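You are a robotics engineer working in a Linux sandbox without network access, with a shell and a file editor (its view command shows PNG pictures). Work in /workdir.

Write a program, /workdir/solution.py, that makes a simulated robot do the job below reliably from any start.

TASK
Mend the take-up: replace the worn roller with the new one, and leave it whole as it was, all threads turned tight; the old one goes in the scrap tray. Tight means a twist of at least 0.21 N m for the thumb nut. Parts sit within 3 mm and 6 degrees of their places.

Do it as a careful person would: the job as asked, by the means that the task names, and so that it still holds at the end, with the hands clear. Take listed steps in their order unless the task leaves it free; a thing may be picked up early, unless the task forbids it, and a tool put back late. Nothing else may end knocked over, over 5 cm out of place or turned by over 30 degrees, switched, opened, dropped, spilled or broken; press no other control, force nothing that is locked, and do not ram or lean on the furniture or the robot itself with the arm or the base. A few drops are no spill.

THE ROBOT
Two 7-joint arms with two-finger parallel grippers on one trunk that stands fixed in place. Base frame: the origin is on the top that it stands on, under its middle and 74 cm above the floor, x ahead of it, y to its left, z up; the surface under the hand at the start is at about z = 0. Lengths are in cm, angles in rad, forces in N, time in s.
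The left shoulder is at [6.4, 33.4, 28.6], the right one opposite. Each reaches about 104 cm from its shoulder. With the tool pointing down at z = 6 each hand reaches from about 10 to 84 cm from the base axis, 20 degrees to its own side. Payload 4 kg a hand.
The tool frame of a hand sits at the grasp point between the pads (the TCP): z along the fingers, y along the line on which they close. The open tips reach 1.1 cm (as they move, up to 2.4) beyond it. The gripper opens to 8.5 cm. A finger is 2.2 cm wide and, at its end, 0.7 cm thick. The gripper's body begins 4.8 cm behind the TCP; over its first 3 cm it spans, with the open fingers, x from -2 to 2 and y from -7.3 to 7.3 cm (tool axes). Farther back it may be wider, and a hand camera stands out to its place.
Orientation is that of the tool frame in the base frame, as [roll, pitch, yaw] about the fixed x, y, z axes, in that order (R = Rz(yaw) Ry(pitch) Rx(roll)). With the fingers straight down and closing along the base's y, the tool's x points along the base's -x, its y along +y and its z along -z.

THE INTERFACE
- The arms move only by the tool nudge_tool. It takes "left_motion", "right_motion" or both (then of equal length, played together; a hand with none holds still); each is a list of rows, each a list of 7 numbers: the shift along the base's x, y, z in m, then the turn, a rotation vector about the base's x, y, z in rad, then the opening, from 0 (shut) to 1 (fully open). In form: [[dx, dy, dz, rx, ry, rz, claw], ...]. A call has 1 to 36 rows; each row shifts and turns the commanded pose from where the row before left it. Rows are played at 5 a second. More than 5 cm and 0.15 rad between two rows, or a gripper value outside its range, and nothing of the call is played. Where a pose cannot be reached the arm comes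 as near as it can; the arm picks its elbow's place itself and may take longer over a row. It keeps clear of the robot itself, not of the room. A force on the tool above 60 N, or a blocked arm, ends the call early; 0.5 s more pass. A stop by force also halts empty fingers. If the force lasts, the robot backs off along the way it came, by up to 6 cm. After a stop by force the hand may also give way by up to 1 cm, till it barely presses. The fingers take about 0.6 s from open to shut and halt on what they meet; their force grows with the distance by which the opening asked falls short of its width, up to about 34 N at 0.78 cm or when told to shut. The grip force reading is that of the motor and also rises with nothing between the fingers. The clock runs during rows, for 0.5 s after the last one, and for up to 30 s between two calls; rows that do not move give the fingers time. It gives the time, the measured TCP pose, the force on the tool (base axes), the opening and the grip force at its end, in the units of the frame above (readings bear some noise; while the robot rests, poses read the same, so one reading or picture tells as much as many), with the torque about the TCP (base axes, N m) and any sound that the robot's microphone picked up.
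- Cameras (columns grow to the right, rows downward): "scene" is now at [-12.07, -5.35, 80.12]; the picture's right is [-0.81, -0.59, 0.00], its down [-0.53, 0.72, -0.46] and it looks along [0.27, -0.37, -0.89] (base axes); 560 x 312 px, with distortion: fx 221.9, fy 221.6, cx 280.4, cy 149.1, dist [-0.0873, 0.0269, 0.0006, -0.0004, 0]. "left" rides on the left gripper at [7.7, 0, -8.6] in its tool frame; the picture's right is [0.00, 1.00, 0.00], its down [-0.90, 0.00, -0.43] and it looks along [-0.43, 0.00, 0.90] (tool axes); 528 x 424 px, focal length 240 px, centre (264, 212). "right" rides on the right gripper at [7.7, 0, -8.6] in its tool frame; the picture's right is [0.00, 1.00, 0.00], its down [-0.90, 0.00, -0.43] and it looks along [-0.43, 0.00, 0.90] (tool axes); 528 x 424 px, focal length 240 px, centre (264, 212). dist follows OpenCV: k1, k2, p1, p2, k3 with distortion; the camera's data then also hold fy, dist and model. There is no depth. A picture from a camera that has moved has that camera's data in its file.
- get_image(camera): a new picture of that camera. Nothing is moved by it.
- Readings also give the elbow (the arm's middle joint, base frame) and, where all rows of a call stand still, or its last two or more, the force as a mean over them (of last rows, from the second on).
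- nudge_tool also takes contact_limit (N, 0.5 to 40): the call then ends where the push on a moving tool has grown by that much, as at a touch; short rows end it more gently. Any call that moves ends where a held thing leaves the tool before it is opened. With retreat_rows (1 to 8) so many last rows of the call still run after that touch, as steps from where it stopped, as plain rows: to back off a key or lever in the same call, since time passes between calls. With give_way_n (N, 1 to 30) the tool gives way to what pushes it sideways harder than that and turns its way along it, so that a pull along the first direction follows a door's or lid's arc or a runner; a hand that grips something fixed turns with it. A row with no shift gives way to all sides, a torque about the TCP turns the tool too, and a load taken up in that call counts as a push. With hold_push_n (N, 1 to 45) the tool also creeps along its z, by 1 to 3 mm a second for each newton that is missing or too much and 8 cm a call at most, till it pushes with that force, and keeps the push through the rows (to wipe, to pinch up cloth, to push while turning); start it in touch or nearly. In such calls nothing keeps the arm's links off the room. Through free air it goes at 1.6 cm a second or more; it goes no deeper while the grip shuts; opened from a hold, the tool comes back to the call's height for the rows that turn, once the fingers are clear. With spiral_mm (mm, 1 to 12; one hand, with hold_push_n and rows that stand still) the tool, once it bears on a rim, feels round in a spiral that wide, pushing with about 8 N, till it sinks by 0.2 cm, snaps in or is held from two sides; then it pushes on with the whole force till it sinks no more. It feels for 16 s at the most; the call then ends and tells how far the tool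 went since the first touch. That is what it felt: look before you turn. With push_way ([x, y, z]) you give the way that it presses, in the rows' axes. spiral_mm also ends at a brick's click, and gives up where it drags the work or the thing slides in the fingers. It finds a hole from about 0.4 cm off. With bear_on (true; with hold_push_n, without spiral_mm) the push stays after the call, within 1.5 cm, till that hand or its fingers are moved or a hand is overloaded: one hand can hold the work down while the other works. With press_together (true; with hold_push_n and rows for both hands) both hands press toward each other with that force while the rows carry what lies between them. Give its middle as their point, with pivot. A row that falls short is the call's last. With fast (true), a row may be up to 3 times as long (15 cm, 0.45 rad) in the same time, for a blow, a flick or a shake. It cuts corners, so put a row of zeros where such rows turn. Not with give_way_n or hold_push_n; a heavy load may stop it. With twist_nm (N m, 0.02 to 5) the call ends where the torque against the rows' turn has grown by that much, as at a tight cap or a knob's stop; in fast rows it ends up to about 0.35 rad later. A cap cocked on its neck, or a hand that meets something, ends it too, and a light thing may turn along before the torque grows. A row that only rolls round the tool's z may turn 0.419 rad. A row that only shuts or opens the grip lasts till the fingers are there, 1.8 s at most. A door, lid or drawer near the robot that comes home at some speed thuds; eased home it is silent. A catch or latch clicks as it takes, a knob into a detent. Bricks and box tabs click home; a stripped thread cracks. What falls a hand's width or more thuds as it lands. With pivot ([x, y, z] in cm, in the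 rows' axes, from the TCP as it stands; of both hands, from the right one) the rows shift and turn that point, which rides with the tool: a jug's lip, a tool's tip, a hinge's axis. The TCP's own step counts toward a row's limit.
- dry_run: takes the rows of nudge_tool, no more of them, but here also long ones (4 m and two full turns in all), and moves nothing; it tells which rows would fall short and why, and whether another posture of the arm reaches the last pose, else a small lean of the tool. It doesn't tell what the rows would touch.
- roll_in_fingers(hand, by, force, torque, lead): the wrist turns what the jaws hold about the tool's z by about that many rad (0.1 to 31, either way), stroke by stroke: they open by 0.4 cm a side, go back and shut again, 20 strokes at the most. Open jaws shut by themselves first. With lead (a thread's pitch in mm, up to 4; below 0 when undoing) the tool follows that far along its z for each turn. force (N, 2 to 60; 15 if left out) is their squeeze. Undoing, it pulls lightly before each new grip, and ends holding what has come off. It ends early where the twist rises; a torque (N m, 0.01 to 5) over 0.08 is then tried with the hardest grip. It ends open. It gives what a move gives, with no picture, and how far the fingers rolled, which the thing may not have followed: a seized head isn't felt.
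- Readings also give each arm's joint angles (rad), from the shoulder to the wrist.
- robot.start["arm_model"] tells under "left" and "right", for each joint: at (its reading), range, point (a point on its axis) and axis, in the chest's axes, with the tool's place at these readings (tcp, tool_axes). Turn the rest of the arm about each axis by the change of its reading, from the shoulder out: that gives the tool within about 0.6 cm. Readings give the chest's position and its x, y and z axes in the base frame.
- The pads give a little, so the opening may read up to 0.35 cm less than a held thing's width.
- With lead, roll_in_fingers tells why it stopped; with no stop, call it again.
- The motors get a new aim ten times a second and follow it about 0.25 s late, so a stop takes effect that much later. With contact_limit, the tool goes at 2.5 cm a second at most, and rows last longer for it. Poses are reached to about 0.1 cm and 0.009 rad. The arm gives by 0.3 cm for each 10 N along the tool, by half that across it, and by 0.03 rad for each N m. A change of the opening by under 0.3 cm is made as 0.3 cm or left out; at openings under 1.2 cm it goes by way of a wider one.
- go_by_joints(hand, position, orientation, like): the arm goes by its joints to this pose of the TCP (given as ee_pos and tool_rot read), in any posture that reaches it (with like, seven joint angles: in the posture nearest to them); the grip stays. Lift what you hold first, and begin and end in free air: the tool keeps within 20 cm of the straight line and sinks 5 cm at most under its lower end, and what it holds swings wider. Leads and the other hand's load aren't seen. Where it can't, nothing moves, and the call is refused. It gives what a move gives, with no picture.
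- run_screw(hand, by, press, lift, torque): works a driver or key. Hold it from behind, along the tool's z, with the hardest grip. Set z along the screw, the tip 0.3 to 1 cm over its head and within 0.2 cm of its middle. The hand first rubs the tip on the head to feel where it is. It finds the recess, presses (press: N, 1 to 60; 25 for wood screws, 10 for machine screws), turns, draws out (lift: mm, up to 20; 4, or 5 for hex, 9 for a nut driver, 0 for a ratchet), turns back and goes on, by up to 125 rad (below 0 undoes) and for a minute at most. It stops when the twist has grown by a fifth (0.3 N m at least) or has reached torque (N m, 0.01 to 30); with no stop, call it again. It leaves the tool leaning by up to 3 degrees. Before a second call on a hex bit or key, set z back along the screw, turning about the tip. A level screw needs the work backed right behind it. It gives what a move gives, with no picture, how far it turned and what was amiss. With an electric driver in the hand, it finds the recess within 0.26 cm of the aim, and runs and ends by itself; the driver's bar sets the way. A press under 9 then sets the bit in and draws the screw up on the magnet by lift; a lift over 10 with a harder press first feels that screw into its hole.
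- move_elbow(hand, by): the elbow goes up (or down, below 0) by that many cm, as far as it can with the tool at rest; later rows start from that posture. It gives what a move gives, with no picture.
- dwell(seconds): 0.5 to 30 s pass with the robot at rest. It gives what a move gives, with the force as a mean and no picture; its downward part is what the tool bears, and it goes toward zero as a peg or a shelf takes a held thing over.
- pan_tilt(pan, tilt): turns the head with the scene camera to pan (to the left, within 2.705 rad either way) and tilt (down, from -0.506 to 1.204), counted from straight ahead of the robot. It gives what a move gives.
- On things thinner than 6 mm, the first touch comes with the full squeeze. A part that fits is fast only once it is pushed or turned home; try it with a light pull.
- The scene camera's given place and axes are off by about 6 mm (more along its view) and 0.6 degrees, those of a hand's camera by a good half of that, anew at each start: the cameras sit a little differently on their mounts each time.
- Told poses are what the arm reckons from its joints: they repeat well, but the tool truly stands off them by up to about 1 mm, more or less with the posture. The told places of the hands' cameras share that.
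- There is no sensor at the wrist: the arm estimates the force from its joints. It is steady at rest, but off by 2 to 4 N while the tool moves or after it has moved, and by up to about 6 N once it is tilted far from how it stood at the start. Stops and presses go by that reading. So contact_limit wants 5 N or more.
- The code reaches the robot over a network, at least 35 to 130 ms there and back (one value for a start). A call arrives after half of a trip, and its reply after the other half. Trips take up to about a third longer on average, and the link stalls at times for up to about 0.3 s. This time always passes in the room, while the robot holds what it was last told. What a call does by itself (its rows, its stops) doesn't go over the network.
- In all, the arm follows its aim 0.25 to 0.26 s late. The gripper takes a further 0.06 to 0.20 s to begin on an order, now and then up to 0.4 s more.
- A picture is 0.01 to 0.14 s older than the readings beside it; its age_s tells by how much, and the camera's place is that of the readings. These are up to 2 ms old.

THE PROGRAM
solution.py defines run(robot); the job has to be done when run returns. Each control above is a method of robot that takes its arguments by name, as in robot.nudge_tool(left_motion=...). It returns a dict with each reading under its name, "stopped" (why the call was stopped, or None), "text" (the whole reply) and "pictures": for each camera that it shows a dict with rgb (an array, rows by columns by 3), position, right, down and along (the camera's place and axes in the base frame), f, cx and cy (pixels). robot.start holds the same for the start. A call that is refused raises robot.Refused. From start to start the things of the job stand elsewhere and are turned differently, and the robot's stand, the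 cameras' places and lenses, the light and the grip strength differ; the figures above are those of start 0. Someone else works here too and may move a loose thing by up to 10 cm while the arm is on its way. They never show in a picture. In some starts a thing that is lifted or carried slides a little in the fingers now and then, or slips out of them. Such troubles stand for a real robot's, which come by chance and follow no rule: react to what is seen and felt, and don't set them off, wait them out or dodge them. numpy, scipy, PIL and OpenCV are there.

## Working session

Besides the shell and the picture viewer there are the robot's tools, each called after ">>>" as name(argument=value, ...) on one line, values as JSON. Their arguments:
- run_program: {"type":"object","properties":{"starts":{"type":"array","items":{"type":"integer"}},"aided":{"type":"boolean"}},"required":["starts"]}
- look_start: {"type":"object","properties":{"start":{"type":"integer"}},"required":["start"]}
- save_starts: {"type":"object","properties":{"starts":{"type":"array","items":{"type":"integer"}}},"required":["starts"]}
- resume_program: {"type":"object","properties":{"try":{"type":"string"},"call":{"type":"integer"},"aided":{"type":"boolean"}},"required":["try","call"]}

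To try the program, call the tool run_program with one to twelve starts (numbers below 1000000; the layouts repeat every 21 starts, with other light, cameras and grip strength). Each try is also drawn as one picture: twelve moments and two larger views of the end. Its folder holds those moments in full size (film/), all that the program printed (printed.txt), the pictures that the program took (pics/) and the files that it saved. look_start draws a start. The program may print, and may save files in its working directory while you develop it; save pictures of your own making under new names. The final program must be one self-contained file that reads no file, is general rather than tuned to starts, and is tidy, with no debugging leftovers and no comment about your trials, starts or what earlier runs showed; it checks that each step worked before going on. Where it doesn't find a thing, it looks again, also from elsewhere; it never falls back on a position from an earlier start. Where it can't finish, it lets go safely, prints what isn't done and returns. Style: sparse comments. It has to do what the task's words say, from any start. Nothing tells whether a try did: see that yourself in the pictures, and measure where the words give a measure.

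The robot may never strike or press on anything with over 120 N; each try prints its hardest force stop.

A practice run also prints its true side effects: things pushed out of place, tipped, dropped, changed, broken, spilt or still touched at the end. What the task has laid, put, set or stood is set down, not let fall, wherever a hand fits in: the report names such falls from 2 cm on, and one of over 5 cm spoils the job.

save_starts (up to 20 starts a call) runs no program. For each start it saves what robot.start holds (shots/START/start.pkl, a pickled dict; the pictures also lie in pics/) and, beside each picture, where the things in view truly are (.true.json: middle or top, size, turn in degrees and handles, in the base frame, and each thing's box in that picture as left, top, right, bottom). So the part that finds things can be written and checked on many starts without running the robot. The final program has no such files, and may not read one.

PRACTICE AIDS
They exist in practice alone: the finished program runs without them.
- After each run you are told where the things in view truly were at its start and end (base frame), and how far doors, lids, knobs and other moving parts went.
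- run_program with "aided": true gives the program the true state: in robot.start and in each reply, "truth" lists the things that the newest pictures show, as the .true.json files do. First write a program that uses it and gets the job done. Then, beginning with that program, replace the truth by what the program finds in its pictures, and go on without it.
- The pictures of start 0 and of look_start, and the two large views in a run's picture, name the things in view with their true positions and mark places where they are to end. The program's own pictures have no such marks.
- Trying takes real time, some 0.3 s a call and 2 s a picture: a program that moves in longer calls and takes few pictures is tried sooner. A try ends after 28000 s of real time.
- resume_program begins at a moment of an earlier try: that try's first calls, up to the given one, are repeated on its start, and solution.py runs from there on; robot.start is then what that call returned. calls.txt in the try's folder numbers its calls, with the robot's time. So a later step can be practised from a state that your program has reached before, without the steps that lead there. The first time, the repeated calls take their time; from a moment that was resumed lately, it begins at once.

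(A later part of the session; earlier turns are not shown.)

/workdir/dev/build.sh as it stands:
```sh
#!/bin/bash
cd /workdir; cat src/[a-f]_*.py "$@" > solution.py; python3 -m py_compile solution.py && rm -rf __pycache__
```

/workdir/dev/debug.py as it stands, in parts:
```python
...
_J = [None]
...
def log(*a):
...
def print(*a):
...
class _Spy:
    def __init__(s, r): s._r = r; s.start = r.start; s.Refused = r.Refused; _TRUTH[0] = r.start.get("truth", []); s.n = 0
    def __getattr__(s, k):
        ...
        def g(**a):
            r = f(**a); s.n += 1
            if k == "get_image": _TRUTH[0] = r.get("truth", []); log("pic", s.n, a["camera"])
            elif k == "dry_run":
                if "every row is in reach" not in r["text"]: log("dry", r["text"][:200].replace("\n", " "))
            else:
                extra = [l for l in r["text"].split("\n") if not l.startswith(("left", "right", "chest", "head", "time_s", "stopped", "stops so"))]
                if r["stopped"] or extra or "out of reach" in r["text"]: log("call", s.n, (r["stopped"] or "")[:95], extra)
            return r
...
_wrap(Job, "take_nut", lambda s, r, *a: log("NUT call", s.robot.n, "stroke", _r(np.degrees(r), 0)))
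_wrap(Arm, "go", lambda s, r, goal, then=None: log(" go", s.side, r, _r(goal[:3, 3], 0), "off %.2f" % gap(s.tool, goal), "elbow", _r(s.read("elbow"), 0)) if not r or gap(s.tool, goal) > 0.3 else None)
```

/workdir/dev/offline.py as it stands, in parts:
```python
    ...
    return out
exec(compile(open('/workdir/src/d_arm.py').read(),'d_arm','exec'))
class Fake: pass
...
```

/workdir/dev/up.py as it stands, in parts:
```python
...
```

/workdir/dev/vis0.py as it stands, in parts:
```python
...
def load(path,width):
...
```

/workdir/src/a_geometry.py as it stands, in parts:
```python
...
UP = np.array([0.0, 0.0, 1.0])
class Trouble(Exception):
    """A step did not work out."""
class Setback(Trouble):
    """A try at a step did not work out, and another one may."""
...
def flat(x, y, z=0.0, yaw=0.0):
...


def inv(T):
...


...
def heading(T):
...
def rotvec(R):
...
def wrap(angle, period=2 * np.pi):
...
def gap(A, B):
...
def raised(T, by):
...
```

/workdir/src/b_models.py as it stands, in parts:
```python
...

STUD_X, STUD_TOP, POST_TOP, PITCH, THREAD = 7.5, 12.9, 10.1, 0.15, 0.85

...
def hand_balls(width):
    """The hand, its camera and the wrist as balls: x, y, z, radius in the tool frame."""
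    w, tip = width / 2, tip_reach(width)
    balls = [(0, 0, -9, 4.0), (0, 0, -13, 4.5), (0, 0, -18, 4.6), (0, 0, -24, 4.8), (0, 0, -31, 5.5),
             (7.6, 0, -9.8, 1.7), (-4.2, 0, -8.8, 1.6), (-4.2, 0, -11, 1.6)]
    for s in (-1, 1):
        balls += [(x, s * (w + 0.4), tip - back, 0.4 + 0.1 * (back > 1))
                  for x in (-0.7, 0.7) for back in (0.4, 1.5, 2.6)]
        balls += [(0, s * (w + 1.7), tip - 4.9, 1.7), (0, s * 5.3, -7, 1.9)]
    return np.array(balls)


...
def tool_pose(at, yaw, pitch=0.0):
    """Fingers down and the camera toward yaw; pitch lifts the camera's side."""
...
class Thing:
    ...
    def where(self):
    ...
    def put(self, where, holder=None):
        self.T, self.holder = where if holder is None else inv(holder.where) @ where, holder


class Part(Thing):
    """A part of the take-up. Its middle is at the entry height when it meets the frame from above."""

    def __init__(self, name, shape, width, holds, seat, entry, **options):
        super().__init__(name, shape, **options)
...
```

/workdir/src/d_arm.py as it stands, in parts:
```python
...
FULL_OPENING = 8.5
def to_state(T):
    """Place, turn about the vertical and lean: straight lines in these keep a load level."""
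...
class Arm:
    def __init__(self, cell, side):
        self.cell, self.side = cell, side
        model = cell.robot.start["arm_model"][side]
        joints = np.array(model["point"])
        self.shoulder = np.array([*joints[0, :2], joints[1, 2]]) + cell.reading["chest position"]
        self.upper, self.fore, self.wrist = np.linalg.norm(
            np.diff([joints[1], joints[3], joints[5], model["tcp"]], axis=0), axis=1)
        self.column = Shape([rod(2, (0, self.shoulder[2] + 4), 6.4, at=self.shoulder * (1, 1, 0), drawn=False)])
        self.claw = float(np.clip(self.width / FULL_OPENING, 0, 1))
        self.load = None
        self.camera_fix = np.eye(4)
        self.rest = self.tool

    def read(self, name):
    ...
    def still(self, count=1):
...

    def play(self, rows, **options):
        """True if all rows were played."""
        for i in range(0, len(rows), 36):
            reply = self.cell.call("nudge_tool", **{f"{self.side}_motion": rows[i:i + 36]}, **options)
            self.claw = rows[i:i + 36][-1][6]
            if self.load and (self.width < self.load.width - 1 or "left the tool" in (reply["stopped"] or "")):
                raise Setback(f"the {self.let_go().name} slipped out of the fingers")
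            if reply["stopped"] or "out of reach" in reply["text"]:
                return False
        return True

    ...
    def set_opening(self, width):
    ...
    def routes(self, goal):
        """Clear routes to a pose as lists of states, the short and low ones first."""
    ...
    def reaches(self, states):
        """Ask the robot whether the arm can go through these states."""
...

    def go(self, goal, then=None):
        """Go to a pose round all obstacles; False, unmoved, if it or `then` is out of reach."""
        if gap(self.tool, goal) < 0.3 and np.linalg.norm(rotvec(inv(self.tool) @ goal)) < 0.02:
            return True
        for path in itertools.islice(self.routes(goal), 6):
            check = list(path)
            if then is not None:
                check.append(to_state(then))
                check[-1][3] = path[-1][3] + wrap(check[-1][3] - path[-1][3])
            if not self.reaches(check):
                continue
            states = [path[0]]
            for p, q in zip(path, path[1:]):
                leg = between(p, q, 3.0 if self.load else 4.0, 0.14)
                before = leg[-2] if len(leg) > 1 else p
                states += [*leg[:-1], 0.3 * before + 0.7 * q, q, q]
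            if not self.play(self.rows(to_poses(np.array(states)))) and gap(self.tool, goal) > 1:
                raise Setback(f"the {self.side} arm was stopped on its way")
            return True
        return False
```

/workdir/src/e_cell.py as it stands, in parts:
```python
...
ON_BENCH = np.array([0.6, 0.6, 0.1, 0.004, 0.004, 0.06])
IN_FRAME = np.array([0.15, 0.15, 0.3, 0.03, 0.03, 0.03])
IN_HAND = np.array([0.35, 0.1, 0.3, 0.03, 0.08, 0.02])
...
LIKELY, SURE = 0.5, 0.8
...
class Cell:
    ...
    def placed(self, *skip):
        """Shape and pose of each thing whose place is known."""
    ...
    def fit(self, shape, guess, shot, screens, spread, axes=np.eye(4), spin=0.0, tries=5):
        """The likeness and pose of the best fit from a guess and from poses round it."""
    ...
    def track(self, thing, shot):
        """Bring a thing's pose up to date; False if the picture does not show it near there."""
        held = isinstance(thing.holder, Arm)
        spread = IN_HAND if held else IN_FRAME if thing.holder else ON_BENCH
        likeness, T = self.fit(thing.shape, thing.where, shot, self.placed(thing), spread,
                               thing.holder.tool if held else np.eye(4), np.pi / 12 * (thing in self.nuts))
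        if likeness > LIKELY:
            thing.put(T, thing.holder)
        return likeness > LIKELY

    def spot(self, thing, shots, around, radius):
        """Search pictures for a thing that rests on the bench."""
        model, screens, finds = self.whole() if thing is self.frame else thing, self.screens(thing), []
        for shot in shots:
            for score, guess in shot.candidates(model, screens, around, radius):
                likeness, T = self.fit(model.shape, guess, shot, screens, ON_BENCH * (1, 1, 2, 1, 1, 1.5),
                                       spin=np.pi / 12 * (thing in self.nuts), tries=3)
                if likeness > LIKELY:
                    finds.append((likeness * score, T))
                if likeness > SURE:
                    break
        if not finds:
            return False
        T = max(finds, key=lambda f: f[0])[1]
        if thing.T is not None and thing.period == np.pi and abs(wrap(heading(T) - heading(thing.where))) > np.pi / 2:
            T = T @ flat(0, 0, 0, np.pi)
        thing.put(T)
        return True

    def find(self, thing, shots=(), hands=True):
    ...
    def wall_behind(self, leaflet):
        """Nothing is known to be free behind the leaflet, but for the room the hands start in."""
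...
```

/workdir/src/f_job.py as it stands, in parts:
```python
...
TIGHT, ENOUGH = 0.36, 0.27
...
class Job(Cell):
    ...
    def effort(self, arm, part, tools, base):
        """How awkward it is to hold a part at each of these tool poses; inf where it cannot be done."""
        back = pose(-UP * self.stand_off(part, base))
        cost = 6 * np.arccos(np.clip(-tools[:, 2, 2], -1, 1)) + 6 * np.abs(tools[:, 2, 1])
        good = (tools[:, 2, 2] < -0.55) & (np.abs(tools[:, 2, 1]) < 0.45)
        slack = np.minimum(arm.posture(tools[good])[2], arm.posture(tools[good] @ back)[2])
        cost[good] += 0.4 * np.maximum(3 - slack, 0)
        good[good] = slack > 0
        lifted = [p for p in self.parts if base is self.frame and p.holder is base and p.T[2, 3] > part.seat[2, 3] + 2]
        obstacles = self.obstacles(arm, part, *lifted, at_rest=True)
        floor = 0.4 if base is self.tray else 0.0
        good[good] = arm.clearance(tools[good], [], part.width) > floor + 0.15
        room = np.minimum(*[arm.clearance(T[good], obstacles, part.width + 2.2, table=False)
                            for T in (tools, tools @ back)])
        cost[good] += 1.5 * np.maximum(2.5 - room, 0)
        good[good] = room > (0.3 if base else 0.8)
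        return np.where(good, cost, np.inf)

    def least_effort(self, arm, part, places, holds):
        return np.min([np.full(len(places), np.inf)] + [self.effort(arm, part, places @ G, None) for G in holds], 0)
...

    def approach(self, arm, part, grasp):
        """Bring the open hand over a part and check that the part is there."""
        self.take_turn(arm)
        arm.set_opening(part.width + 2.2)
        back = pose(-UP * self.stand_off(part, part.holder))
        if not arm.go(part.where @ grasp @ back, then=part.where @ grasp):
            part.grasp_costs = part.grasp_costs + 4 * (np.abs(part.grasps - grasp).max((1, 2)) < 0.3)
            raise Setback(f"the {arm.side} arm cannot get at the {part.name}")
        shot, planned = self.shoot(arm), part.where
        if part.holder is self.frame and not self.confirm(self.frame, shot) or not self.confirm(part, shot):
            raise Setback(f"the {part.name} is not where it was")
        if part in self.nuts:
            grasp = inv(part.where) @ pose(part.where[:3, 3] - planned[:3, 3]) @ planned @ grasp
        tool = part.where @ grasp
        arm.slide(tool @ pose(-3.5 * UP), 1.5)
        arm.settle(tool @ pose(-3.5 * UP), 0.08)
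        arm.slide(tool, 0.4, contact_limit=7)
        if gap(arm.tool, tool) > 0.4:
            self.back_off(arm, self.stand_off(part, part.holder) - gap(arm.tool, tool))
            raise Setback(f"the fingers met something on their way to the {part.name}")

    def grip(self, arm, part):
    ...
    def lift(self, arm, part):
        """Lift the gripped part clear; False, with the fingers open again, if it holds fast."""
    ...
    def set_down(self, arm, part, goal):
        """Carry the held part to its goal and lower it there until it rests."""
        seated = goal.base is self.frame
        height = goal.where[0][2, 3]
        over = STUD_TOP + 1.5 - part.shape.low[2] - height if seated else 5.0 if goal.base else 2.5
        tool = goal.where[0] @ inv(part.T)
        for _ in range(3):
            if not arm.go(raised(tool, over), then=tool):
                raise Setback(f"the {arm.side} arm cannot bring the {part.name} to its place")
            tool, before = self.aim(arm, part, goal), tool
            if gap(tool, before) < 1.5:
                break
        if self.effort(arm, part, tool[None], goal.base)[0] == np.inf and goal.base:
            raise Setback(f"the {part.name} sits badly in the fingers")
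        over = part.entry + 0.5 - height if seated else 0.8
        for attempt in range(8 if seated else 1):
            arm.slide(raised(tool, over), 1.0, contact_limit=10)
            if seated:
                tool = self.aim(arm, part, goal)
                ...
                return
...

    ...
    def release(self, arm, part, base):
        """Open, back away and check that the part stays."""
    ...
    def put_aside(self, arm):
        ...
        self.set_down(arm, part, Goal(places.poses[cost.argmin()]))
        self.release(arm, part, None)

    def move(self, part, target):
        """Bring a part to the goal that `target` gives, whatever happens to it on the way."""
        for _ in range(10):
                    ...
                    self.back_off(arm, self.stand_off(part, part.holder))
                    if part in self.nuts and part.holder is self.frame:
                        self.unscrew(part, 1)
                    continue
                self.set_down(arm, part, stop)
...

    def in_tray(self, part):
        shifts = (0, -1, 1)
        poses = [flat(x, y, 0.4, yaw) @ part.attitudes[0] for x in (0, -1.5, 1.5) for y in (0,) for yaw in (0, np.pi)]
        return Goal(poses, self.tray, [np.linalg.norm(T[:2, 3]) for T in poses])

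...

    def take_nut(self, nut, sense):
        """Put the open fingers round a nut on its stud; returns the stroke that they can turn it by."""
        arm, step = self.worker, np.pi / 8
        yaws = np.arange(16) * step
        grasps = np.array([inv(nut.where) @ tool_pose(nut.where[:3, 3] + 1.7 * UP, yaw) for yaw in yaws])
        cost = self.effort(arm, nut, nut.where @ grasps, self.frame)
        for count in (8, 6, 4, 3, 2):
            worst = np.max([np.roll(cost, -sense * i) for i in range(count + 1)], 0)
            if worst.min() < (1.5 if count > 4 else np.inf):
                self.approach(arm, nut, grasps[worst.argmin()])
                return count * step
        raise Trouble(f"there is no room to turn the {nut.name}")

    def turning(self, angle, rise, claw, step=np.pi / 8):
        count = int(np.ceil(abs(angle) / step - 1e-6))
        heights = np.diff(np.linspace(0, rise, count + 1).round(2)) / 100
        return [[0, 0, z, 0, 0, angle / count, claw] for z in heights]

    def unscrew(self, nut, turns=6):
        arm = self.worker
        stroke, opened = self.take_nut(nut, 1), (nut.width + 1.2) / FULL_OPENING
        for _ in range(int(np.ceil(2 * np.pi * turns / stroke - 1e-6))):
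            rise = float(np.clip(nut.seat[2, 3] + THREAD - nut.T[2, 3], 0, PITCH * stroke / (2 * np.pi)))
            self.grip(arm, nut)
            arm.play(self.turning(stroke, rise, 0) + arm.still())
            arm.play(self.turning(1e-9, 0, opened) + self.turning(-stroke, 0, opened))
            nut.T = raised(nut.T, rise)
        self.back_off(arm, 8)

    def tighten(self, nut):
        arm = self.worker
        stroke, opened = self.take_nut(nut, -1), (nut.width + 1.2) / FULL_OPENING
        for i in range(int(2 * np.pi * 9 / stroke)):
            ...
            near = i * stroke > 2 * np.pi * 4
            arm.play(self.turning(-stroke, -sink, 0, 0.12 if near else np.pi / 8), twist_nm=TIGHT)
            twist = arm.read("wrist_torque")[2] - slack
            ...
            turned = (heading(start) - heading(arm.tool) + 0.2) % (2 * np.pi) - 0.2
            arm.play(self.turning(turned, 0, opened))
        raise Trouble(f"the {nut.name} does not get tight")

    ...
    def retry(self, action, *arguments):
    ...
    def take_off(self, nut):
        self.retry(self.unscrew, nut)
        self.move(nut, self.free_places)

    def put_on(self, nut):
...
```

View /tmp/m.png

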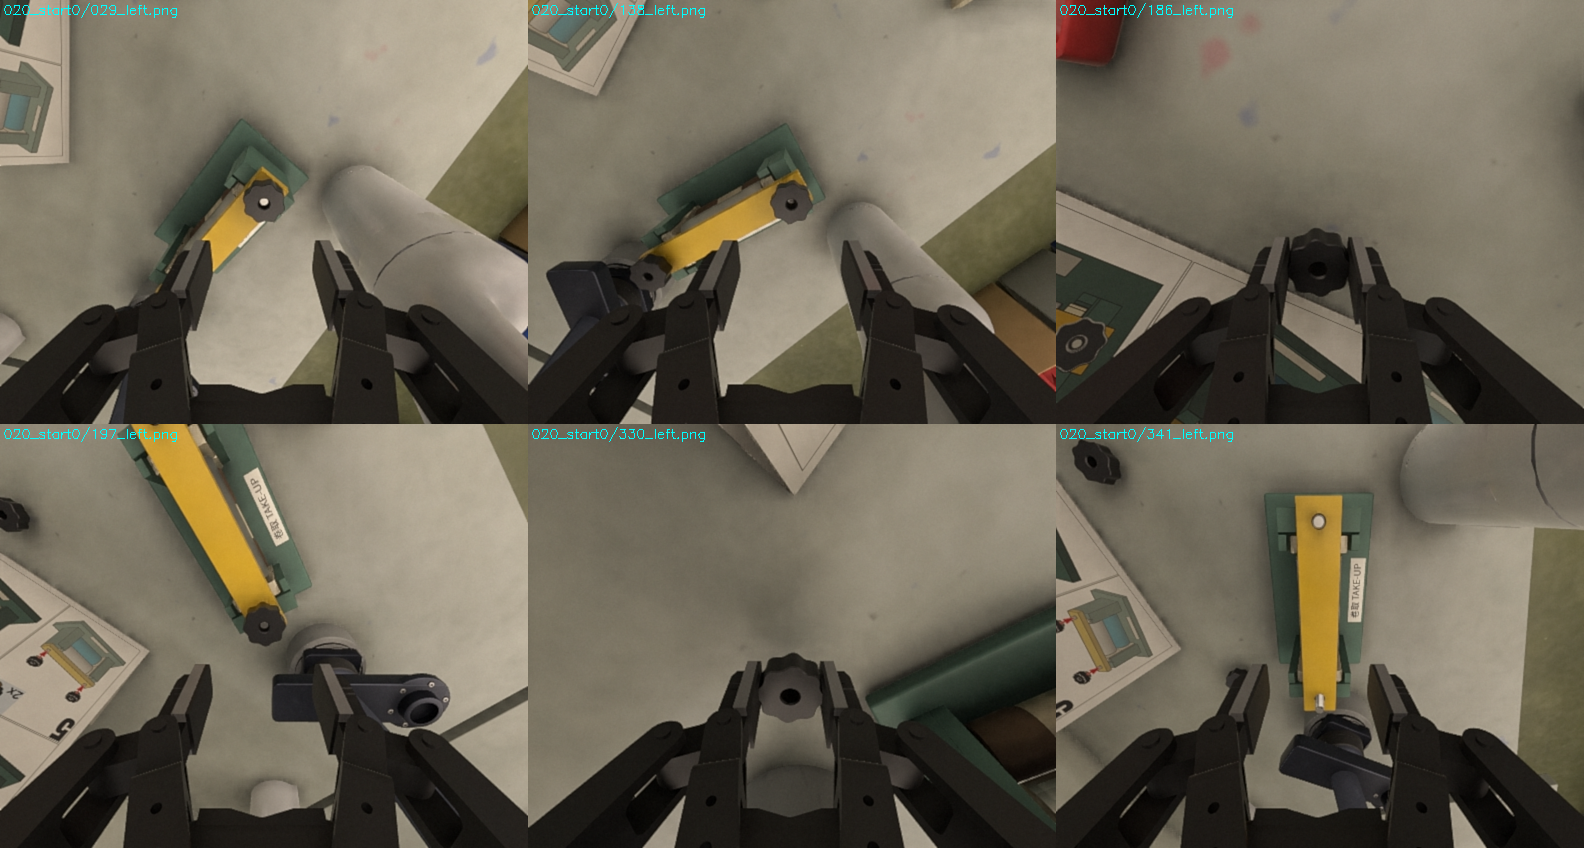

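```bash
cd /workdir && sed -n 112,121p runs/020_start0/calls.txt; sed -n 246,252p runs/020_start0/calls.txt; cat > solution.py <<'E'
import numpy as np
def run(robot):
    r=robot.start
    def show(t,r): print(t,r['left_ee_pos'],r['left_contact_force'],r['left_wrist_torque'],r['left_gripper_width'],r['stopped'])
    show('start',r)
    for i in range(8):
        r=robot.nudge_tool(left_motion=[[0,0,0.001,0,0,0,0]]+[[0]*7]*2); show(i,r)
    print([o for o in robot.get_image(camera='left')['truth'] if 'nut' in o['name']])
E
```

```text
112 204.7 s get_image
113 206.1 s nudge_tool
114 207.1 s nudge_tool
115 208.1 s nudge_tool
116 210.5 s nudge_tool
117 212.2 s nudge_tool
118 213.6 s nudge_tool
119 214.4 s nudge_tool
120 215.4 s nudge_tool
121 217.2 s nudge_tool
246 416.2 s get_image
247 417.9 s nudge_tool
248 420.3 s nudge_tool
249 421.5 s nudge_tool
250 422.8 s nudge_tool
251 423.6 s nudge_tool
252 424.8 s nudge_tool
```

>>> resume_program(try="runs/020_start0", call=249, aided=true)

```text
start 0: the program ran to its end; ended at 432 s after 9 calls; force stops 0; side effects: wj knob is still touched; picture: runs/021_start0/film.png
truly, at the start (base frame, cm): take-up frame middle [11.8, -16.6, 6.5], turned -62.0 degrees; new roller middle [35.6, -47.1, 2.1], turned -80.0 degrees; steel roller middle [11.8, -16.6, 7.9], turned -62.0 degrees; bridge bar middle [11.8, -16.6, 10.7], turned -62.0 degrees; thumb nut middle [8.3, -10.0, 12.4], turned -62.0 degrees; thumb nut middle [15.2, -23.3, 12.4], turned -62.0 degrees; worn roller middle [11.8, -16.6, 3.7], turned -62.0 degrees; scrap tray top [47.2, -39.0, 0.4], turned -45.0 degrees; take-up leaflet middle [46.7, -7.3, 13.3], turned -41.0 degrees; scrap tray middle [47.2, -39.0, 1.4], turned -45.0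 degrees
truly, at the end (base frame, cm): take-up frame middle [11.8, -16.7, 6.5], turned -62.0 degrees; new roller middle [35.6, -47.1, 2.1], turned -80.0 degrees; steel roller middle [11.8, -16.7, 7.9], turned -62.0 degrees; bridge bar middle [11.8, -16.7, 10.7], turned -62.0 degrees; thumb nut middle [8.3, -10.0, 13.2], turned -165.0 degrees; thumb nut middle [36.0, -17.9, 1.1], turned 106.0 degrees; worn roller middle [11.8, -16.6, 3.7], turned -62.0 degrees; scrap tray top [47.2, -39.0, 0.4], turned -45.0 degrees; take-up leaflet middle [46.7, -7.3, 13.3], turned -41.0 degrees; scrap tray middle [47.2, -39.0, 1.4], turned -45.0 degrees
start [8.34, -10.1, 14.63] [-0.1, 0.1, 2.0] [-0.05, 0.17, 0.03] 3.12 None
0 [8.34, -10.11, 14.63] [0.3, -0.3, -1.3] [-0.07, 0.16, 0.03] 3.12 None
1 [8.34, -10.1, 14.63] [0.3, -0.4, -5.0] [-0.06, 0.17, 0.03] 3.12 None
2 [8.34, -10.1, 14.63] [0.2, -0.5, -8.3] [-0.07, 0.16, 0.03] 3.12 None
3 [8.34, -10.1, 14.63] [0.2, -0.7, -11.5] [-0.07, 0.17, 0.03] 3.12 None
4 [8.34, -10.11, 14.63] [0.2, -0.9, -14.9] [-0.08, 0.17, 0.05] 3.12 None
5 [8.34, -10.11, 14.63] [0.4, -1.3, -17.4] [-0.06, 0.15, 0.05] 3.12 None
6 [8.36, -10.1, 14.64] [1.0, -1.7, -19.6] [-0.06, 0.12, 0.03] 3.12 None
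7 [8.37, -10.15, 14.69] [1.6, -2.5, -21.1] [-0.28, 0.23, 0.04] 3.12 None
[{'name': 'thumb nut', 'centre': [8.3, -10.0, 13.2], 'size': [3.2, 3.2, 2.2], 'yaw': -165.0, 'tilt': 0, 'foot_top_z': [12.1, 14.3]}, {'name': 'thumb nut', 'centre': [36.0, -17.9, 1.1], 'size': [3.2, 3.2, 2.2], 'yaw': 106.0, 'tilt': 0, 'foot_top_z': [0.0, 2.2]}]
```

```bash
cd /workdir && cat >> dev/debug.py <<'E'
import pickle as _pickle
def _dump(j, name, step=None):
    idx = lambda o: None if o is None else (j.things + j.arms).index(o)
    d = dict(n=j.robot.n, step=step, reading={k: v for k, v in j.reading.items() if k not in ("pictures", "truth")},
             start={k: ({c: {"position": p["position"]} for c, p in v.items()} if k == "pictures" else v) for k, v in j.robot.start.items() if k != "truth"},
             things=[{k: (idx(v) if k == "holder" else v) for k, v in vars(t).items() if k in ("T", "holder", "booked", "grasp_costs")} for t in j.things],
             arms=[dict(claw=a.claw, load=idx(a.load), camera_fix=a.camera_fix, rest=a.rest) for a in j.arms], worker=idx(j.worker), votes=np.float16(j.bench_votes))
    _pickle.dump(d, open(name, "wb"))
def _restore(j, d):
    obj = lambda i: None if i is None else (j.things + j.arms)[i]
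    for t, v in zip(j.things, d["things"]): vars(t).update(v); t.holder = obj(v["holder"])
    if j.leaflet.T is not None: j.wall = j.wall_behind(j.leaflet)
    for a, v in zip(j.arms, d["arms"]): vars(a).update(v); a.load = obj(v["load"])
    j.worker, j.bench_votes, j.reading = obj(d["worker"]), np.float32(d["votes"]), d["reading"]
_STATE = None
_steps = Job.steps
def _new_steps(self):
    if _STATE: _restore(self, _STATE); self.robot.n = _STATE["n"]
    for k, (name, f) in enumerate(_steps(self)):
        def g(k=k, name=name, f=f):
            log("STEP", k, name, "call", self.robot.n); _dump(self, "state%d.pkl" % k, k); f()
        if not _STATE or k >= _STATE["step"]: yield name, g
Job.steps = _new_steps
_tinit = Trouble.__init__
def _new_tinit(self, *a):
    _tinit(self, *a); _dump(_J[0], "trouble%d.pkl" % _J[0].robot.n); log("TROUBLE call", _J[0].robot.n, *a)
Trouble.__init__ = _new_tinit
E
python3 - <<'E'
p='/workdir/dev/debug.py'; s=open(p).read()
s=s.replace("s._r = r; s.start = r.start;","s._r = r; s.start = _STATE['start'] if _STATE else r.start;")
open(p,'w').write(s)
E
cat > dev/resume.sh <<'E'
#!/bin/bash
# resume.sh runs/NNN_startS step [extra files]: build a debug solution that goes on from that step
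cd /workdir; R=$1; K=$2; shift; shift
python3 - <<P
import base64,zlib,pickle
b=open('$R/state$K.pkl','rb').read()
open('/tmp/state.py','w').write('import base64 as _b, zlib as _z\n_STATE = _pickle.loads(_z.decompress(_b.b64decode(%r)))\n'%base64.b64encode(zlib.compress(b)))
print('resume at call',pickle.loads(b)['n'])
P
dev/build.sh dev/debug.py /tmp/state.py "$@"
E
chmod +x dev/resume.sh
cat >> dev/offline.py <<'E'
def load_job(path):
    src=open('/workdir/dev/debug.py').read(); a=src.index('def _restore'); exec(src[a:src.index('_STATE = None')],globals())
    d=pickle.load(open(path,'rb')); r=Fake(); r.start=d['start']; j=Job(r); _restore(j,d); return j
E
```

```text
(no output)
```

```bash
cd /workdir && python3 - <<'E'
def sub(p,a,b):
    s=open(p).read(); assert a in s,(p,a); open(p,'w').write(s.replace(a,b))
B,D,E,F='src/b_models.py','src/d_arm.py','src/e_cell.py','src/f_job.py'
sub(B,"""        balls += [(0, s * (w + 1.7), tip - 4.9, 1.7), (0, s * 5.3, -7, 1.9)]""",
"""        balls += [(0, s * (w + 1.7), tip - 4.9, 1.7), (-0.7, s * 5.3, -7, 1.9), (0.7, s * 5.3, -7, 1.9)]""")
sub(B,"""        self.T, self.holder = where if holder is None else inv(holder.where) @ where, holder
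""","""        self.T, self.holder = where if holder is None else inv(holder.where) @ where, holder

    def resting(self, T):
        \"\"\"The nearest pose in which it lies on the bench.\"\"\"
        rest = max(self.attitudes, key=lambda A: A[2, :3] @ T[2, :3])
        return flat(*T[:2, 3], 0, heading(T @ inv(rest))) @ rest
""")
sub(D,"""    def go(self, goal, then=None):
        \"\"\"Go to a pose round all obstacles; False, unmoved, if it or `then` is out of reach.\"\"\"
        if gap(self.tool, goal) < 0.3 and np.linalg.norm(rotvec(inv(self.tool) @ goal)) < 0.02:
            return True
        for path in itertools.islice(self.routes(goal), 6):
            check = list(path)
            if then is not None:
                check.append(to_state(then))
                check[-1][3] = path[-1][3] + wrap(check[-1][3] - path[-1][3])
            if not self.reaches(check):
                continue
""","""    def go(self, goal, then=()):
        \"\"\"Go to a pose round all obstacles; False, unmoved, unless it and those in `then` are in reach.\"\"\"
        for path in itertools.islice(self.routes(goal), 6):
            check = np.array([path[-1], *map(to_state, then)])
            check[:, 3] = np.unwrap(check[:, 3])
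            if not self.reaches([*path[:-1], *check]):
                continue
""")
sub(D,"""                raise Setback(f"the {self.side} arm was stopped on its way")
            return True
        return False""","""                raise Setback(f"the {self.side} arm was stopped on its way")
            return True
        self.refused.append(then[0] if len(then) else goal)
        return False""")
sub(D,"""        self.load = None
        self.camera_fix""","""        self.load, self.refused = None, []
        self.camera_fix""")
sub(E,"""        held = isinstance(thing.holder, Arm)
        spread = IN_HAND if held else IN_FRAME if thing.holder else ON_BENCH
        likeness, T = self.fit(thing.shape, thing.where, shot, self.placed(thing), spread,
                               thing.holder.tool if held else np.eye(4), np.pi / 12 * (thing in self.nuts))
        if likeness > LIKELY:
            thing.put(T, thing.holder)
        return likeness > LIKELY
""","""        held, seated = thing.holder in self.arms, thing.holder is self.frame
        guess = thing.where if thing.holder else thing.resting(thing.where)
        likeness, T = self.fit(thing.shape, guess, shot, self.placed(thing),
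                               IN_HAND if held else IN_FRAME if seated else ON_BENCH,
                               thing.holder.tool if held else np.eye(4), np.pi / 12 * (thing in self.nuts))
        if likeness > LIKELY and not seated:
            thing.put(T if thing.holder else thing.resting(T), thing.holder)
        return likeness > LIKELY
""")
sub(E,"""        thing.put(T)
        return True
""","""        thing.put(thing.resting(T))
        return True
""")
sub(F,"""        good[good] = room > (0.3 if base else 0.8)
""","""        good[good] = room > (0.3 if base else 0.8)
        for T in arm.refused:
            cost += 4 * (np.linalg.norm((tools - T)[:, :3] * (1, 1, 1, 0.15), axis=(1, 2)) < 0.6)
""")
sub(F,"""    def approach(self, arm, part, grasp):""","""    def approach(self, arm, part, grasp, then=()):""")
sub(F,"""        if not arm.go(part.where @ grasp @ back, then=part.where @ grasp):
            part.grasp_costs = part.grasp_costs + 4 * (np.abs(part.grasps - grasp).max((1, 2)) < 0.3)
""","""        if not arm.go(part.where @ grasp @ back, [part.where @ G for G in (grasp, *then)]):
""")
sub(F,"arm.go(raised(tool, over), then=tool)","arm.go(raised(tool, over), [tool])")
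sub(F,"""        shifts = (0, -1, 1)
""","")
s=open(F).read()
a=s.index("    def take_nut("); b=s.index("    def tighten(")
s=s[:a]+'''    def take_nut(self, nut, sense):
        """Put the open fingers round a nut on its stud; returns the stroke that they can turn it by."""
        arm, step = self.worker, np.pi / 8
        grasps = np.array([inv(nut.where) @ tool_pose(nut.where[:3, 3] + 1.7 * UP, i * step) for i in range(16)])
        cost = self.effort(arm, nut, nut.where @ grasps, self.frame)
        for count in (8, 6, 4, 2):
            worst = np.max([np.roll(cost, -sense * i) for i in range(count + 1)], 0)
            if worst.min() < (1.5 if count > 4 else np.inf):
                first, *then = grasps[(worst.argmin() + sense * np.arange(0, count + 1, 2)) % 16]
                self.approach(arm, nut, first, then)
                return count * step
        raise Trouble(f"there is no room to turn the {nut.name}")

    def unscrew(self, nut):
        """Turn a nut off its stud, and end holding it."""
        arm = self.worker
        stroke, turned = self.take_nut(nut, 1), 0.0
        while turned < 9:
            rise = float(np.clip(nut.seat[2, 3] + THREAD - nut.T[2, 3], 0, PITCH * stroke / (2 * np.pi)))
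            self.grip(arm, nut)
            arm.play(arm.turning(stroke, rise) + arm.still())
            nut.T, turned = raised(nut.T, rise), turned + stroke / (2 * np.pi)
            if rise < 1e-3 and self.lift(arm, nut):
                return
            arm.set_opening(nut.width + 1.2)
            arm.play(arm.turning(-stroke))
        raise Trouble(f"the {nut.name} does not come off")

'''+s[b:]
s=s.replace("arm.play(self.turning(-stroke, -sink, 0, 0.12 if near else np.pi / 8), twist_nm=TIGHT)","arm.play(arm.turning(-stroke, -sink, 0.12 if near else np.pi / 8), twist_nm=TIGHT)")
s=s.replace("arm.play(self.turning(turned, 0, opened))","arm.play(arm.turning(turned))")
s=s.replace("stroke, opened = self.take_nut(nut, -1), (nut.width + 1.2) / FULL_OPENING","stroke = self.take_nut(nut, -1)")
s=s.replace("""        self.retry(self.unscrew, nut)
        self.move(nut, self.free_places)
""","""        self.retry(self.unscrew, nut)
        self.put_aside(self.worker)
""")
s=s.replace("""                    if part in self.nuts and part.holder is self.frame:
                        self.unscrew(part, 1)
""","")
s=s.replace("""        self.release(arm, part, None)

""","""        self.release(arm, part, None)
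        part.booked = None

""")
open(F,'w').write(s)
sub(D,"""    def play(self, rows""","""    def turning(self, angle, rise=0.0, step=np.pi / 8):
        count = max(1, int(np.ceil(abs(angle) / step - 1e-6)))
        heights = np.diff(np.linspace(0, rise, count + 1).round(2)) / 100
        return [[0, 0, z, 0, 0, angle / count, self.claw] for z in heights]

    def play(self, rows""")
sub(B,"STUD_X, STUD_TOP, POST_TOP, PITCH, THREAD = 7.5, 12.9, 10.1, 0.15, 0.85","STUD_X, STUD_TOP, POST_TOP, PITCH, THREAD = 7.5, 12.9, 10.1, 0.15, 0.8")
sub('dev/debug.py','lambda s, r, goal, then=None:','lambda s, r, goal, then=():')
sub('dev/debug.py','log("dry", r["text"][:200]','log("dry", r["text"][22:140]')
E
dev/build.sh dev/debug.py
```

```text
(no output)
```

>>> run_program(starts=[0], aided=true)

```text
start 0: the program ran to its end; ended at 865 s after 563 calls; force stops 0; side effects: wj bridge is still touched; picture: runs/022_start0/film.png
truly, at the start (base frame, cm): take-up frame middle [11.8, -16.6, 6.5], turned -62.0 degrees; new roller middle [35.6, -47.1, 2.1], turned -80.0 degrees; steel roller middle [11.8, -16.6, 7.9], turned -62.0 degrees; bridge bar middle [11.8, -16.6, 10.7], turned -62.0 degrees; thumb nut middle [8.3, -10.0, 12.4], turned -62.0 degrees; thumb nut middle [15.2, -23.3, 12.4], turned -62.0 degrees; worn roller middle [11.8, -16.6, 3.7], turned -62.0 degrees; scrap tray top [47.2, -39.0, 0.4], turned -45.0 degrees; take-up leaflet middle [46.7, -7.3, 13.3], turned -41.0 degrees; scrap tray middle [47.2, -39.0, 1.4], turned -45.0 degrees
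truly, at the end (base frame, cm): take-up frame middle [11.8, -16.7, 6.5], turned -63.0 degrees; new roller middle [11.8, -16.7, 3.7], turned -63.0 degrees; steel roller middle [11.7, -16.6, 7.9], turned -63.0 degrees; bridge bar middle [42.0, -5.4, 36.1], turned -60.0 degrees; thumb nut middle [18.0, 7.9, 1.1], turned -175.0 degrees; thumb nut middle [17.9, 0.0, 1.1], turned -115.0 degrees; worn roller middle [46.9, -38.9, 2.5], turned 135.0 degrees; scrap tray top [47.2, -39.0, 0.4], turned -45.0 degrees; take-up leaflet middle [46.7, -7.3, 13.3], turned -41.0 degrees; scrap tray middle [47.2, -39.0, 1.4], turned -45.0 degrees
631 Trying again: the fingers met something on their way to the worn roller.
803 Trying again: the take-up is not where it was.
838 Trying again: the take-up is not where it was.
838 Stopped: the left arm cannot bring the bridge bar to its place. Not done: put in the bridge bar; screw the first thumb nut on tight; screw the second thumb nut on tight.
```

```bash
cd /workdir; cat runs/022_start0/log.txt | cut -c1-200 | uniq -f 1 | grep -v " pic " | tail -n +10
```

```text
  49.7 calibrated [0.02, 0.01, 0.32] [-0.16, 0.18, 0.13] at [11.9, -16.6, 0.0] err [0.07, 0.03, 0.0] yaw -0.5 tilt 0.0/0
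  49.7 STEP 1 take off the first thumb nut call 18
  58.5  track take-up True L0.79 at [11.9, -16.5, 0.0] err [0.06, 0.05, 0.0] yaw -0.4 tilt 0.0/0 
  58.5  track first thumb nut True L0.87 at [15.3, -23.2, 12.4] err [0.14, 0.11, -0.0] yaw -0.4 tilt 0.0/0 rel [-7.5, 0.0, 12.4, 0.0, 0.0, 0.0]
  62.7 NUT call 25 stroke 45.0
 280.3 call 200 stopped in row 5 (left hand): the force on the tool changed by as much as was asked; the comman []
 283.6  lift False 5.32 0.0
 288.6 call 207 stopped in row 5 (left hand): the force on the tool changed by as much as was asked; the comman []
 291.9  lift False 5.32 0.0
 297.0 call 214 stopped in row 4 (left hand): the force on the tool changed by as much as was asked; the comman []
 300.2  lift False 5.32 0.0
 304.8 call 221 stopped in row 5 (left hand): the force on the tool changed by as much as was asked; the comman []
 308.2  lift False 5.32 0.1
 316.3  lift True 3.16 34.3
 321.8  track first thumb nut True L0.71 at [18.0, 0.0, 3.6] err [0.07, 0.03, -0.0] yaw -3.8 tilt 0.7/0 rel [0.06, -0.06, 2.08, -0.0, 0.0, 0.0]
 323.5 call 235 stopped in row 8 (left hand): the force on the tool changed by as much as was asked; the comman []
 325.6  lower True [0.01, 0.04, 0.02] [0.4, 1.0, 3.1]
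 329.5  track first thumb nut True L0.89 at [18.0, 0.1, 1.1] err [0.11, 0.09, 0.0] yaw 2.4 tilt 0.0/0 
 329.5 STEP 2 take off the second thumb nut call 239
 335.0  track take-up True L0.84 at [11.9, -16.6, 0.0] err [0.06, 0.08, 0.0] yaw 0.4 tilt 0.0/0 
 335.0  track second thumb nut True L0.90 at [8.4, -10.0, 12.4] err [0.11, 0.04, -0.0] yaw -0.6 tilt 0.0/0 rel [7.5, 0.0, 12.4, 0.0, 0.0, 0.0]
 339.2 NUT call 246 stroke 90.0
 475.2 call 337 stopped in row 3 (left hand): the force on the tool changed by as much as was asked; the comman []
 478.3  lift False 5.32 0.1
 487.3  lift True 3.16 34.1
 494.7  track second thumb nut True L0.86 at [18.0, 8.1, 3.6] err [0.04, -0.05, -0.03] yaw -3.4 tilt 1.1/0 rel [0.1, -0.0, 1.84, -0.0, 0.0, -0.0]
 496.4 call 351 stopped in row 9 (left hand): the force on the tool changed by as much as was asked; the comman []
 498.8  lower True [-0.04, -0.08, -0.01] [0.8, 1.7, 2.7]
 502.9  track second thumb nut True L0.95 at [18.0, 7.9, 1.1] err [0.01, 0.04, -0.0] yaw -0.4 tilt 0.0/0 
 502.9 STEP 3 take out the bridge bar call 355
 502.9 PLAN call 355 bridge bar left tilt 0.0 to [28.0, -28.0, 0.6] None
 508.2  track take-up True L0.89 at [11.9, -16.6, 0.0] err [0.05, 0.14, 0.0] yaw 0.3 tilt 0.0/0 
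 508.2  track bridge bar True L0.92 at [11.9, -16.6, 10.7] err [0.05, 0.14, 0.0] yaw 0.3 tilt 0.0/0 rel [0.0, 0.0, 10.7, 0.0, 0.0, 0.0]
 517.7  lift True 3.0 33.5
 530.9  track bridge bar True L0.97 at [27.8, -28.0, 3.0] err [0.02, 0.03, 0.01] yaw -0.0 tilt 0.6/0 rel [0.07, 0.03, 1.96, 0.0, 0.0, -0.0]
 532.4 call 371 stopped in row 9 (left hand): the force on the tool changed by as much as was asked; the comman []
 534.9  lower True [0.05, -0.1, 0.02] [1.4, -0.8, 1.5]
 538.9  track bridge bar True L0.96 at [28.0, -28.0, 0.6] err [0.1, 0.03, -0.0] yaw -0.2 tilt 0.0/0 
 538.9 STEP 4 take out the steel roller call 375
 538.9 PLAN call 375 steel roller left tilt 0.0 to [-2.0, -18.0, 2.1] None
 545.7  track take-up True L0.87 at [11.9, -16.6, 0.0] err [0.06, 0.09, 0.0] yaw 0.3 tilt 0.0/0 
 545.7  track steel roller True L0.90 at [11.9, -16.6, 7.9] err [0.06, 0.09, 0.0] yaw 0.3 tilt 0.0/0 rel [0.0, 0.0, 7.9, 0.0, 0.0, 0.0]
 556.9  lift True 3.77 34.0
 569.1  track steel roller True L0.80 at [-2.1, -17.8, 4.7] err [0.04, 0.09, -0.01] yaw 0.1 tilt 1.0/0 rel [0.14, 0.04, 1.45, 0.0, 0.0, 0.0]
 570.8 call 392 stopped in row 10 (left hand): the force on the tool changed by as much as was asked; the comma []
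 573.4  lower True [-0.07, -0.07, 0.03] [1.2, 0.5, 0.9]
 577.3  track steel roller True L0.88 at [-2.0, -18.1, 2.1] err [0.08, 0.08, 0.01] yaw -0.6 tilt 0.0/0 
 577.3 STEP 5 put the worn roller in the scrap tray call 396
 577.3 PLAN call 396 worn roller left tilt 0.0 to [24.0, -12.0, 2.1] None
 589.3  track take-up True L0.86 at [11.9, -16.6, 0.0] err [0.07, 0.09, 0.0] yaw 0.3 tilt 0.0/0 
 589.3  track worn roller True L0.88 at [11.9, -16.6, 3.7] err [0.07, 0.09, 0.0] yaw 0.3 tilt 0.0/0 rel [0.0, 0.0, 3.7, 0.0, 0.0, 0.0]
 602.7  lift True 3.79 33.4
 608.0  track worn roller True L0.78 at [24.1, -12.1, 4.6] err [0.08, 0.03, 0.03] yaw -0.3 tilt 0.6/0 rel [0.01, -0.05, 1.71, -0.0, 0.0, -0.0]
 609.6 call 413 stopped in row 10 (left hand): the force on the tool changed by as much as was asked; the comma []
 612.3  lower True [0.02, -0.01, -0.0] [-0.4, -0.1, -0.7]
 616.1  track worn roller True L0.81 at [24.1, -12.0, 2.1] err [0.08, 0.11, 0.01] yaw 0.3 tilt 0.0/0 
 616.1 PLAN call 417 worn roller right tilt 0.0 to [46.6, -38.7, 2.5] scrap tray
 626.5  track worn roller True L0.87 at [23.8, -12.0, 2.1] err [-0.2, 0.06, 0.01] yaw 0.4 tilt 0.0/0 
 628.1 call 426 stopped in row 5 (right hand): the force on the tool changed by as much as was asked; the comma []
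 631.0 TROUBLE call 427 the fingers met something on their way to the worn roller
 631.0 PRINT Trying again: the fingers met something on their way to the worn roller.
 632.1  track worn roller False L0.18 at [23.8, -12.0, 2.1] err [-1.9, 6.26, 0.01] yaw 0.4 tilt 0.0/0 
 632.1  spot worn roller True L0.89 at [25.5, -18.3, 2.1] err [-0.18, -0.04, 0.01] yaw 0.5 tilt 0.0/0
 632.1 PLAN call 429 worn roller right tilt 8.0 to [46.6, -38.7, 2.5] scrap tray
 638.5  track worn roller True L0.88 at [25.5, -18.4, 2.1] err [-0.17, -0.05, 0.01] yaw 0.4 tilt 0.0/0 
 646.9  lift True 3.77 34.2
 658.4  track worn roller True L0.63 at [46.6, -38.5, 7.5] err [0.24, 0.05, -0.14] yaw 0.1 tilt 4.2/0 rel [0.01, 0.17, 1.43, 0.0, 0.0, -0.0]
 658.4  track scrap tray True L0.58 at [47.0, -38.8, 0.0] err [-0.24, 0.21, 0.0] yaw -0.0 tilt 0.0/0 
 661.3 call 446 stopped in row 8 (right hand): the force on the tool changed by as much as was asked; the comma []
 663.5  lower True [0.07, -0.06, 0.27] [-0.9, 1.8, -0.7]
 667.3  track worn roller True L0.89 at [47.0, -38.7, 2.2] err [0.13, 0.22, -0.26] yaw -0.3 tilt 0.2/0 rel [0.03, -0.11, 2.24, 0.0, -0.0, 0.0]
 667.3 STEP 6 put in the new roller call 450
 667.3 PLAN call 450 new roller right tilt 0.0 to [26.0, -14.0, 2.1] None
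 673.0  track new roller True L0.93 at [35.9, -47.0, 2.1] err [0.28, 0.1, 0.01] yaw 0.1 tilt 0.0/0 
 682.0  lift True 3.77 34.0
 688.1  track new roller True L0.83 at [26.1, -13.9, 4.3] err [0.2, 0.19, -0.27] yaw -0.3 tilt 0.4/0 rel [0.03, 0.19, 1.54, -0.0, -0.0, 0.0]
 689.8 call 466 stopped in row 10 (right hand): the force on the tool changed by as much as was asked; the comm []
 692.3  lower True [0.03, 0.08, -0.25] [0.0, 0.2, -1.8]
 696.2  track new roller True L0.93 at [26.1, -13.8, 2.1] err [0.21, 0.26, 0.01] yaw 0.1 tilt 0.0/0 
 696.2 PLAN call 470 new roller left tilt 0.0 to [11.9, -16.6, 3.7] take-up
 706.4  track new roller True L0.87 at [26.0, -14.0, 2.1] err [0.09, 0.11, 0.01] yaw -0.2 tilt 0.0/0 
 715.3  lift True 3.79 33.9
 720.5  track new roller True L0.88 at [12.0, -16.6, 16.6] err [0.17, 0.07, 0.07] yaw -0.4 tilt 0.4/0 rel [-0.03, -0.08, 1.71, -0.0, 0.0, 0.0]
 720.5  track take-up True L0.87 at [11.9, -16.6, 0.0] err [0.08, 0.11, 0.0] yaw 0.3 tilt 0.0/0 
 724.0  track new roller True L0.87 at [11.9, -16.6, 12.7] err [0.11, -0.0, 0.02] yaw 0.1 tilt 0.2/0 rel [-0.01, -0.08, 1.71, 0.0, 0.0, 0.0]
 724.0  track take-up True L0.83 at [11.9, -16.6, 0.0] err [0.08, 0.1, 0.0] yaw 0.4 tilt 0.0/0 
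 724.0 call 490 stopped in row 33 (left hand): the force on the tool changed by as much as was asked; the comma []
 731.6  lower True [-0.0, -0.07, 0.07] [-0.4, 1.2, -0.2]
 736.3  track take-up True L0.86 at [11.9, -16.6, 0.0] err [0.08, 0.11, 0.0] yaw 0.3 tilt 0.0/0 
 736.3  track new roller True L0.89 at [11.9, -16.6, 3.8] err [0.08, 0.05, 0.07] yaw 0.0 tilt 0.3/0 rel [-0.05, 0.03, 3.77, -0.0, -0.0, -0.01]
 736.3 STEP 7 put in the steel roller call 494
 736.3 PLAN call 494 steel roller left tilt 0.0 to [11.9, -16.6, 7.9] take-up
 747.8  track steel roller True L0.89 at [-2.0, -18.1, 2.1] err [0.12, 0.1, 0.01] yaw -0.5 tilt 0.0/0 
 756.7  lift True 3.77 33.8
 768.2  track steel roller True L0.83 at [11.9, -16.5, 16.5] err [0.14, -0.02, 0.03] yaw 0.2 tilt 0.6/0 rel [0.0, -0.08, 1.25, 0.0, 0.0, 0.0]
 768.2  track take-up True L0.89 at [11.9, -16.6, 0.0] err [0.07, 0.09, 0.0] yaw 0.3 tilt 0.0/0 
 771.8  track steel roller True L0.82 at [11.9, -16.6, 12.7] err [0.16, -0.01, 0.02] yaw 0.5 tilt 0.5/0 rel [0.0, -0.08, 1.25, 0.0, 0.0, 0.0]
 771.8  track take-up True L0.87 at [11.9, -16.6, 0.0] err [0.08, 0.07, 0.0] yaw 0.4 tilt 0.0/0 
 771.8 call 514 stopped in row 21 (left hand): the force on the tool changed by as much as was asked; the comma []
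 777.0  lower True [-0.07, 0.0, 0.04] [1.4, 0.4, -0.6]
 781.1  track take-up True L0.88 at [11.9, -16.6, 0.0] err [0.05, 0.09, 0.0] yaw 0.3 tilt 0.0/0 
 781.1  track steel roller True L0.91 at [11.8, -16.6, 7.9] err [0.09, -0.0, 0.04] yaw 0.4 tilt 0.6/0 rel [0.04, 0.05, 7.94, -0.01, -0.0, 0.0]
 781.1 STEP 8 put in the bridge bar call 518
 781.1 PLAN call 518 bridge bar left tilt 0.0 to [11.9, -16.6, 10.7] take-up
 788.0  track bridge bar True L0.96 at [28.0, -28.0, 0.6] err [0.12, 0.04, -0.0] yaw -0.2 tilt 0.0/0 
 796.6  lift True 3.0 33.4
 803.0  track bridge bar True L0.91 at [12.0, -16.6, 15.1] err [0.1, -0.01, 0.07] yaw 0.3 tilt 0.5/0 rel [0.09, -0.04, 1.99, 0.0, 0.0, 0.0]
 803.0  track take-up False L0.00 at [11.9, -16.6, 0.0] err [0.05, 0.09, 0.0] yaw 0.3 tilt 0.0/0 
 803.0  spot take-up False L0.00 
 803.0 TROUBLE call 532 the take-up is not where it was
 803.0 PRINT Trying again: the take-up is not where it was.
 809.7  track bridge bar True L0.97 at [28.0, -16.0, 3.0] err [0.09, -0.02, 0.05] yaw -0.2 tilt 0.1/0 rel [0.1, -0.1, 2.04, 0.0, 0.0, 0.0]
 811.2 call 538 stopped in row 10 (left hand): the force on the tool changed by as much as was asked; the comma []
 813.8  lower True [0.05, 0.03, 0.06] [0.8, 0.1, 0.9]
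 817.9  track bridge bar True L0.96 at [28.0, -16.0, 0.6] err [0.11, 0.04, 0.0] yaw 0.2 tilt 0.0/0 
 819.3  track bridge bar True L0.96 at [28.0, -16.0, 0.6] err [0.11, 0.04, 0.0] yaw 0.2 tilt 0.0/0 
 819.3 PLAN call 544 bridge bar left tilt 0.0 to [11.9, -16.6, 10.7] take-up
 823.0  track bridge bar True L0.96 at [28.0, -16.0, 0.6] err [0.11, 0.02, 0.0] yaw 0.3 tilt 0.0/0 
 832.7  lift True 3.0 33.7
 838.2  track bridge bar True L0.93 at [11.9, -16.6, 15.0] err [0.11, -0.04, 0.13] yaw -0.4 tilt 0.3/0 rel [0.05, -0.06, 1.84, -0.0, 0.0, -0.0]
 838.2  track take-up False L0.00 at [11.9, -16.6, 0.0] err [0.05, 0.09, 0.0] yaw 0.3 tilt 0.0/0 
 838.2  spot take-up False L0.00 
 838.2 TROUBLE call 559 the take-up is not where it was
 838.2 PRINT Trying again: the take-up is not where it was.
 838.2  go left False [26.0, -54.0, 5.0] off 41.67 elbow [-0.0, 9.0, 62.0]
 838.2 TROUBLE call 559 the left arm cannot bring the bridge bar to its place
 838.2 PRINT Stopped: the left arm cannot bring the bridge bar to its place. Not done: put in the bridge bar; screw the first thumb nut on tight; screw the second thumb nut on tight.
```

```bash
cd /workdir && grep -n " pic " runs/022_start0/log.txt | sed -n '19,40p' | tr '\n' ';'; echo; ls runs/022_start0/pics/*.png | xargs -n1 basename | tr '\n' ' '; sed -n 418,430p runs/022_start0/calls.txt; grep "call 426" runs/022_start0/log.txt
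```

```text
83: 616.1 pic 417 left;86: 626.5 pic 424 right;91: 632.1 pic 429 right;95: 638.5 pic 434 right;98: 658.4 pic 444 right;103: 667.3 pic 450 right;107: 673.0 pic 455 right;110: 688.1 pic 464 right;114: 696.2 pic 470 right;117: 706.4 pic 477 left;120: 720.5 pic 486 left;123: 724.0 pic 489 left;128: 736.3 pic 494 left;133: 747.8 pic 500 left;136: 768.2 pic 510 left;139: 771.8 pic 513 left;144: 781.1 pic 518 left;149: 788.0 pic 523 left;152: 803.0 pic 532 left;158: 809.7 pic 536 left;162: 817.9 pic 542 left;164: 819.3 pic 544 left;
000_left.png 000_right.png 000_scene.png 008_left.png 013_left.png 018_left.png 023_left.png 029_left.png 267_left.png 274_left.png 279_left.png 391_left.png 398_left.png 403_left.png 413_left.png 419_left.png 424_left.png 435_left.png 441_left.png 448_left.png 457_left.png 463_left.png 471_right.png 476_right.png 481_right.png 492_right.png 498_right.png 503_right.png 512_right.png 519_right.png 526_left.png 535_left.png 538_left.png 544_left.png 550_left.png 560_left.png 564_left.png 569_left.png 574_left.png 583_left.png 587_left.png 594_left.png 596_left.png 601_left.png 611_left.png 418 617.1 s dry_run
419 619.8 s nudge_tool
420 621.0 s nudge_tool
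421 621.1 s dry_run
422 625.3 s nudge_tool
423 626.5 s dwell
424 626.5 s get_image
425 628.1 s nudge_tool
426 629.6 s nudge_tool
427 631.0 s nudge_tool
428 632.1 s dwell
429 632.2 s get_image
430 635.9 s nudge_tool
 628.1 call 426 stopped in row 5 (right hand): the force on the tool changed by as much as was asked; the comma []
```

```bash
cd /workdir && P=runs/022_start0/pics; python3 dev/up.py /tmp/m.png 1 c3 $P/471_right.png $P/476_right.png $P/492_right.png $P/538_left.png $P/564_left.png $P/583_left.png
```

```text
(no output)
```

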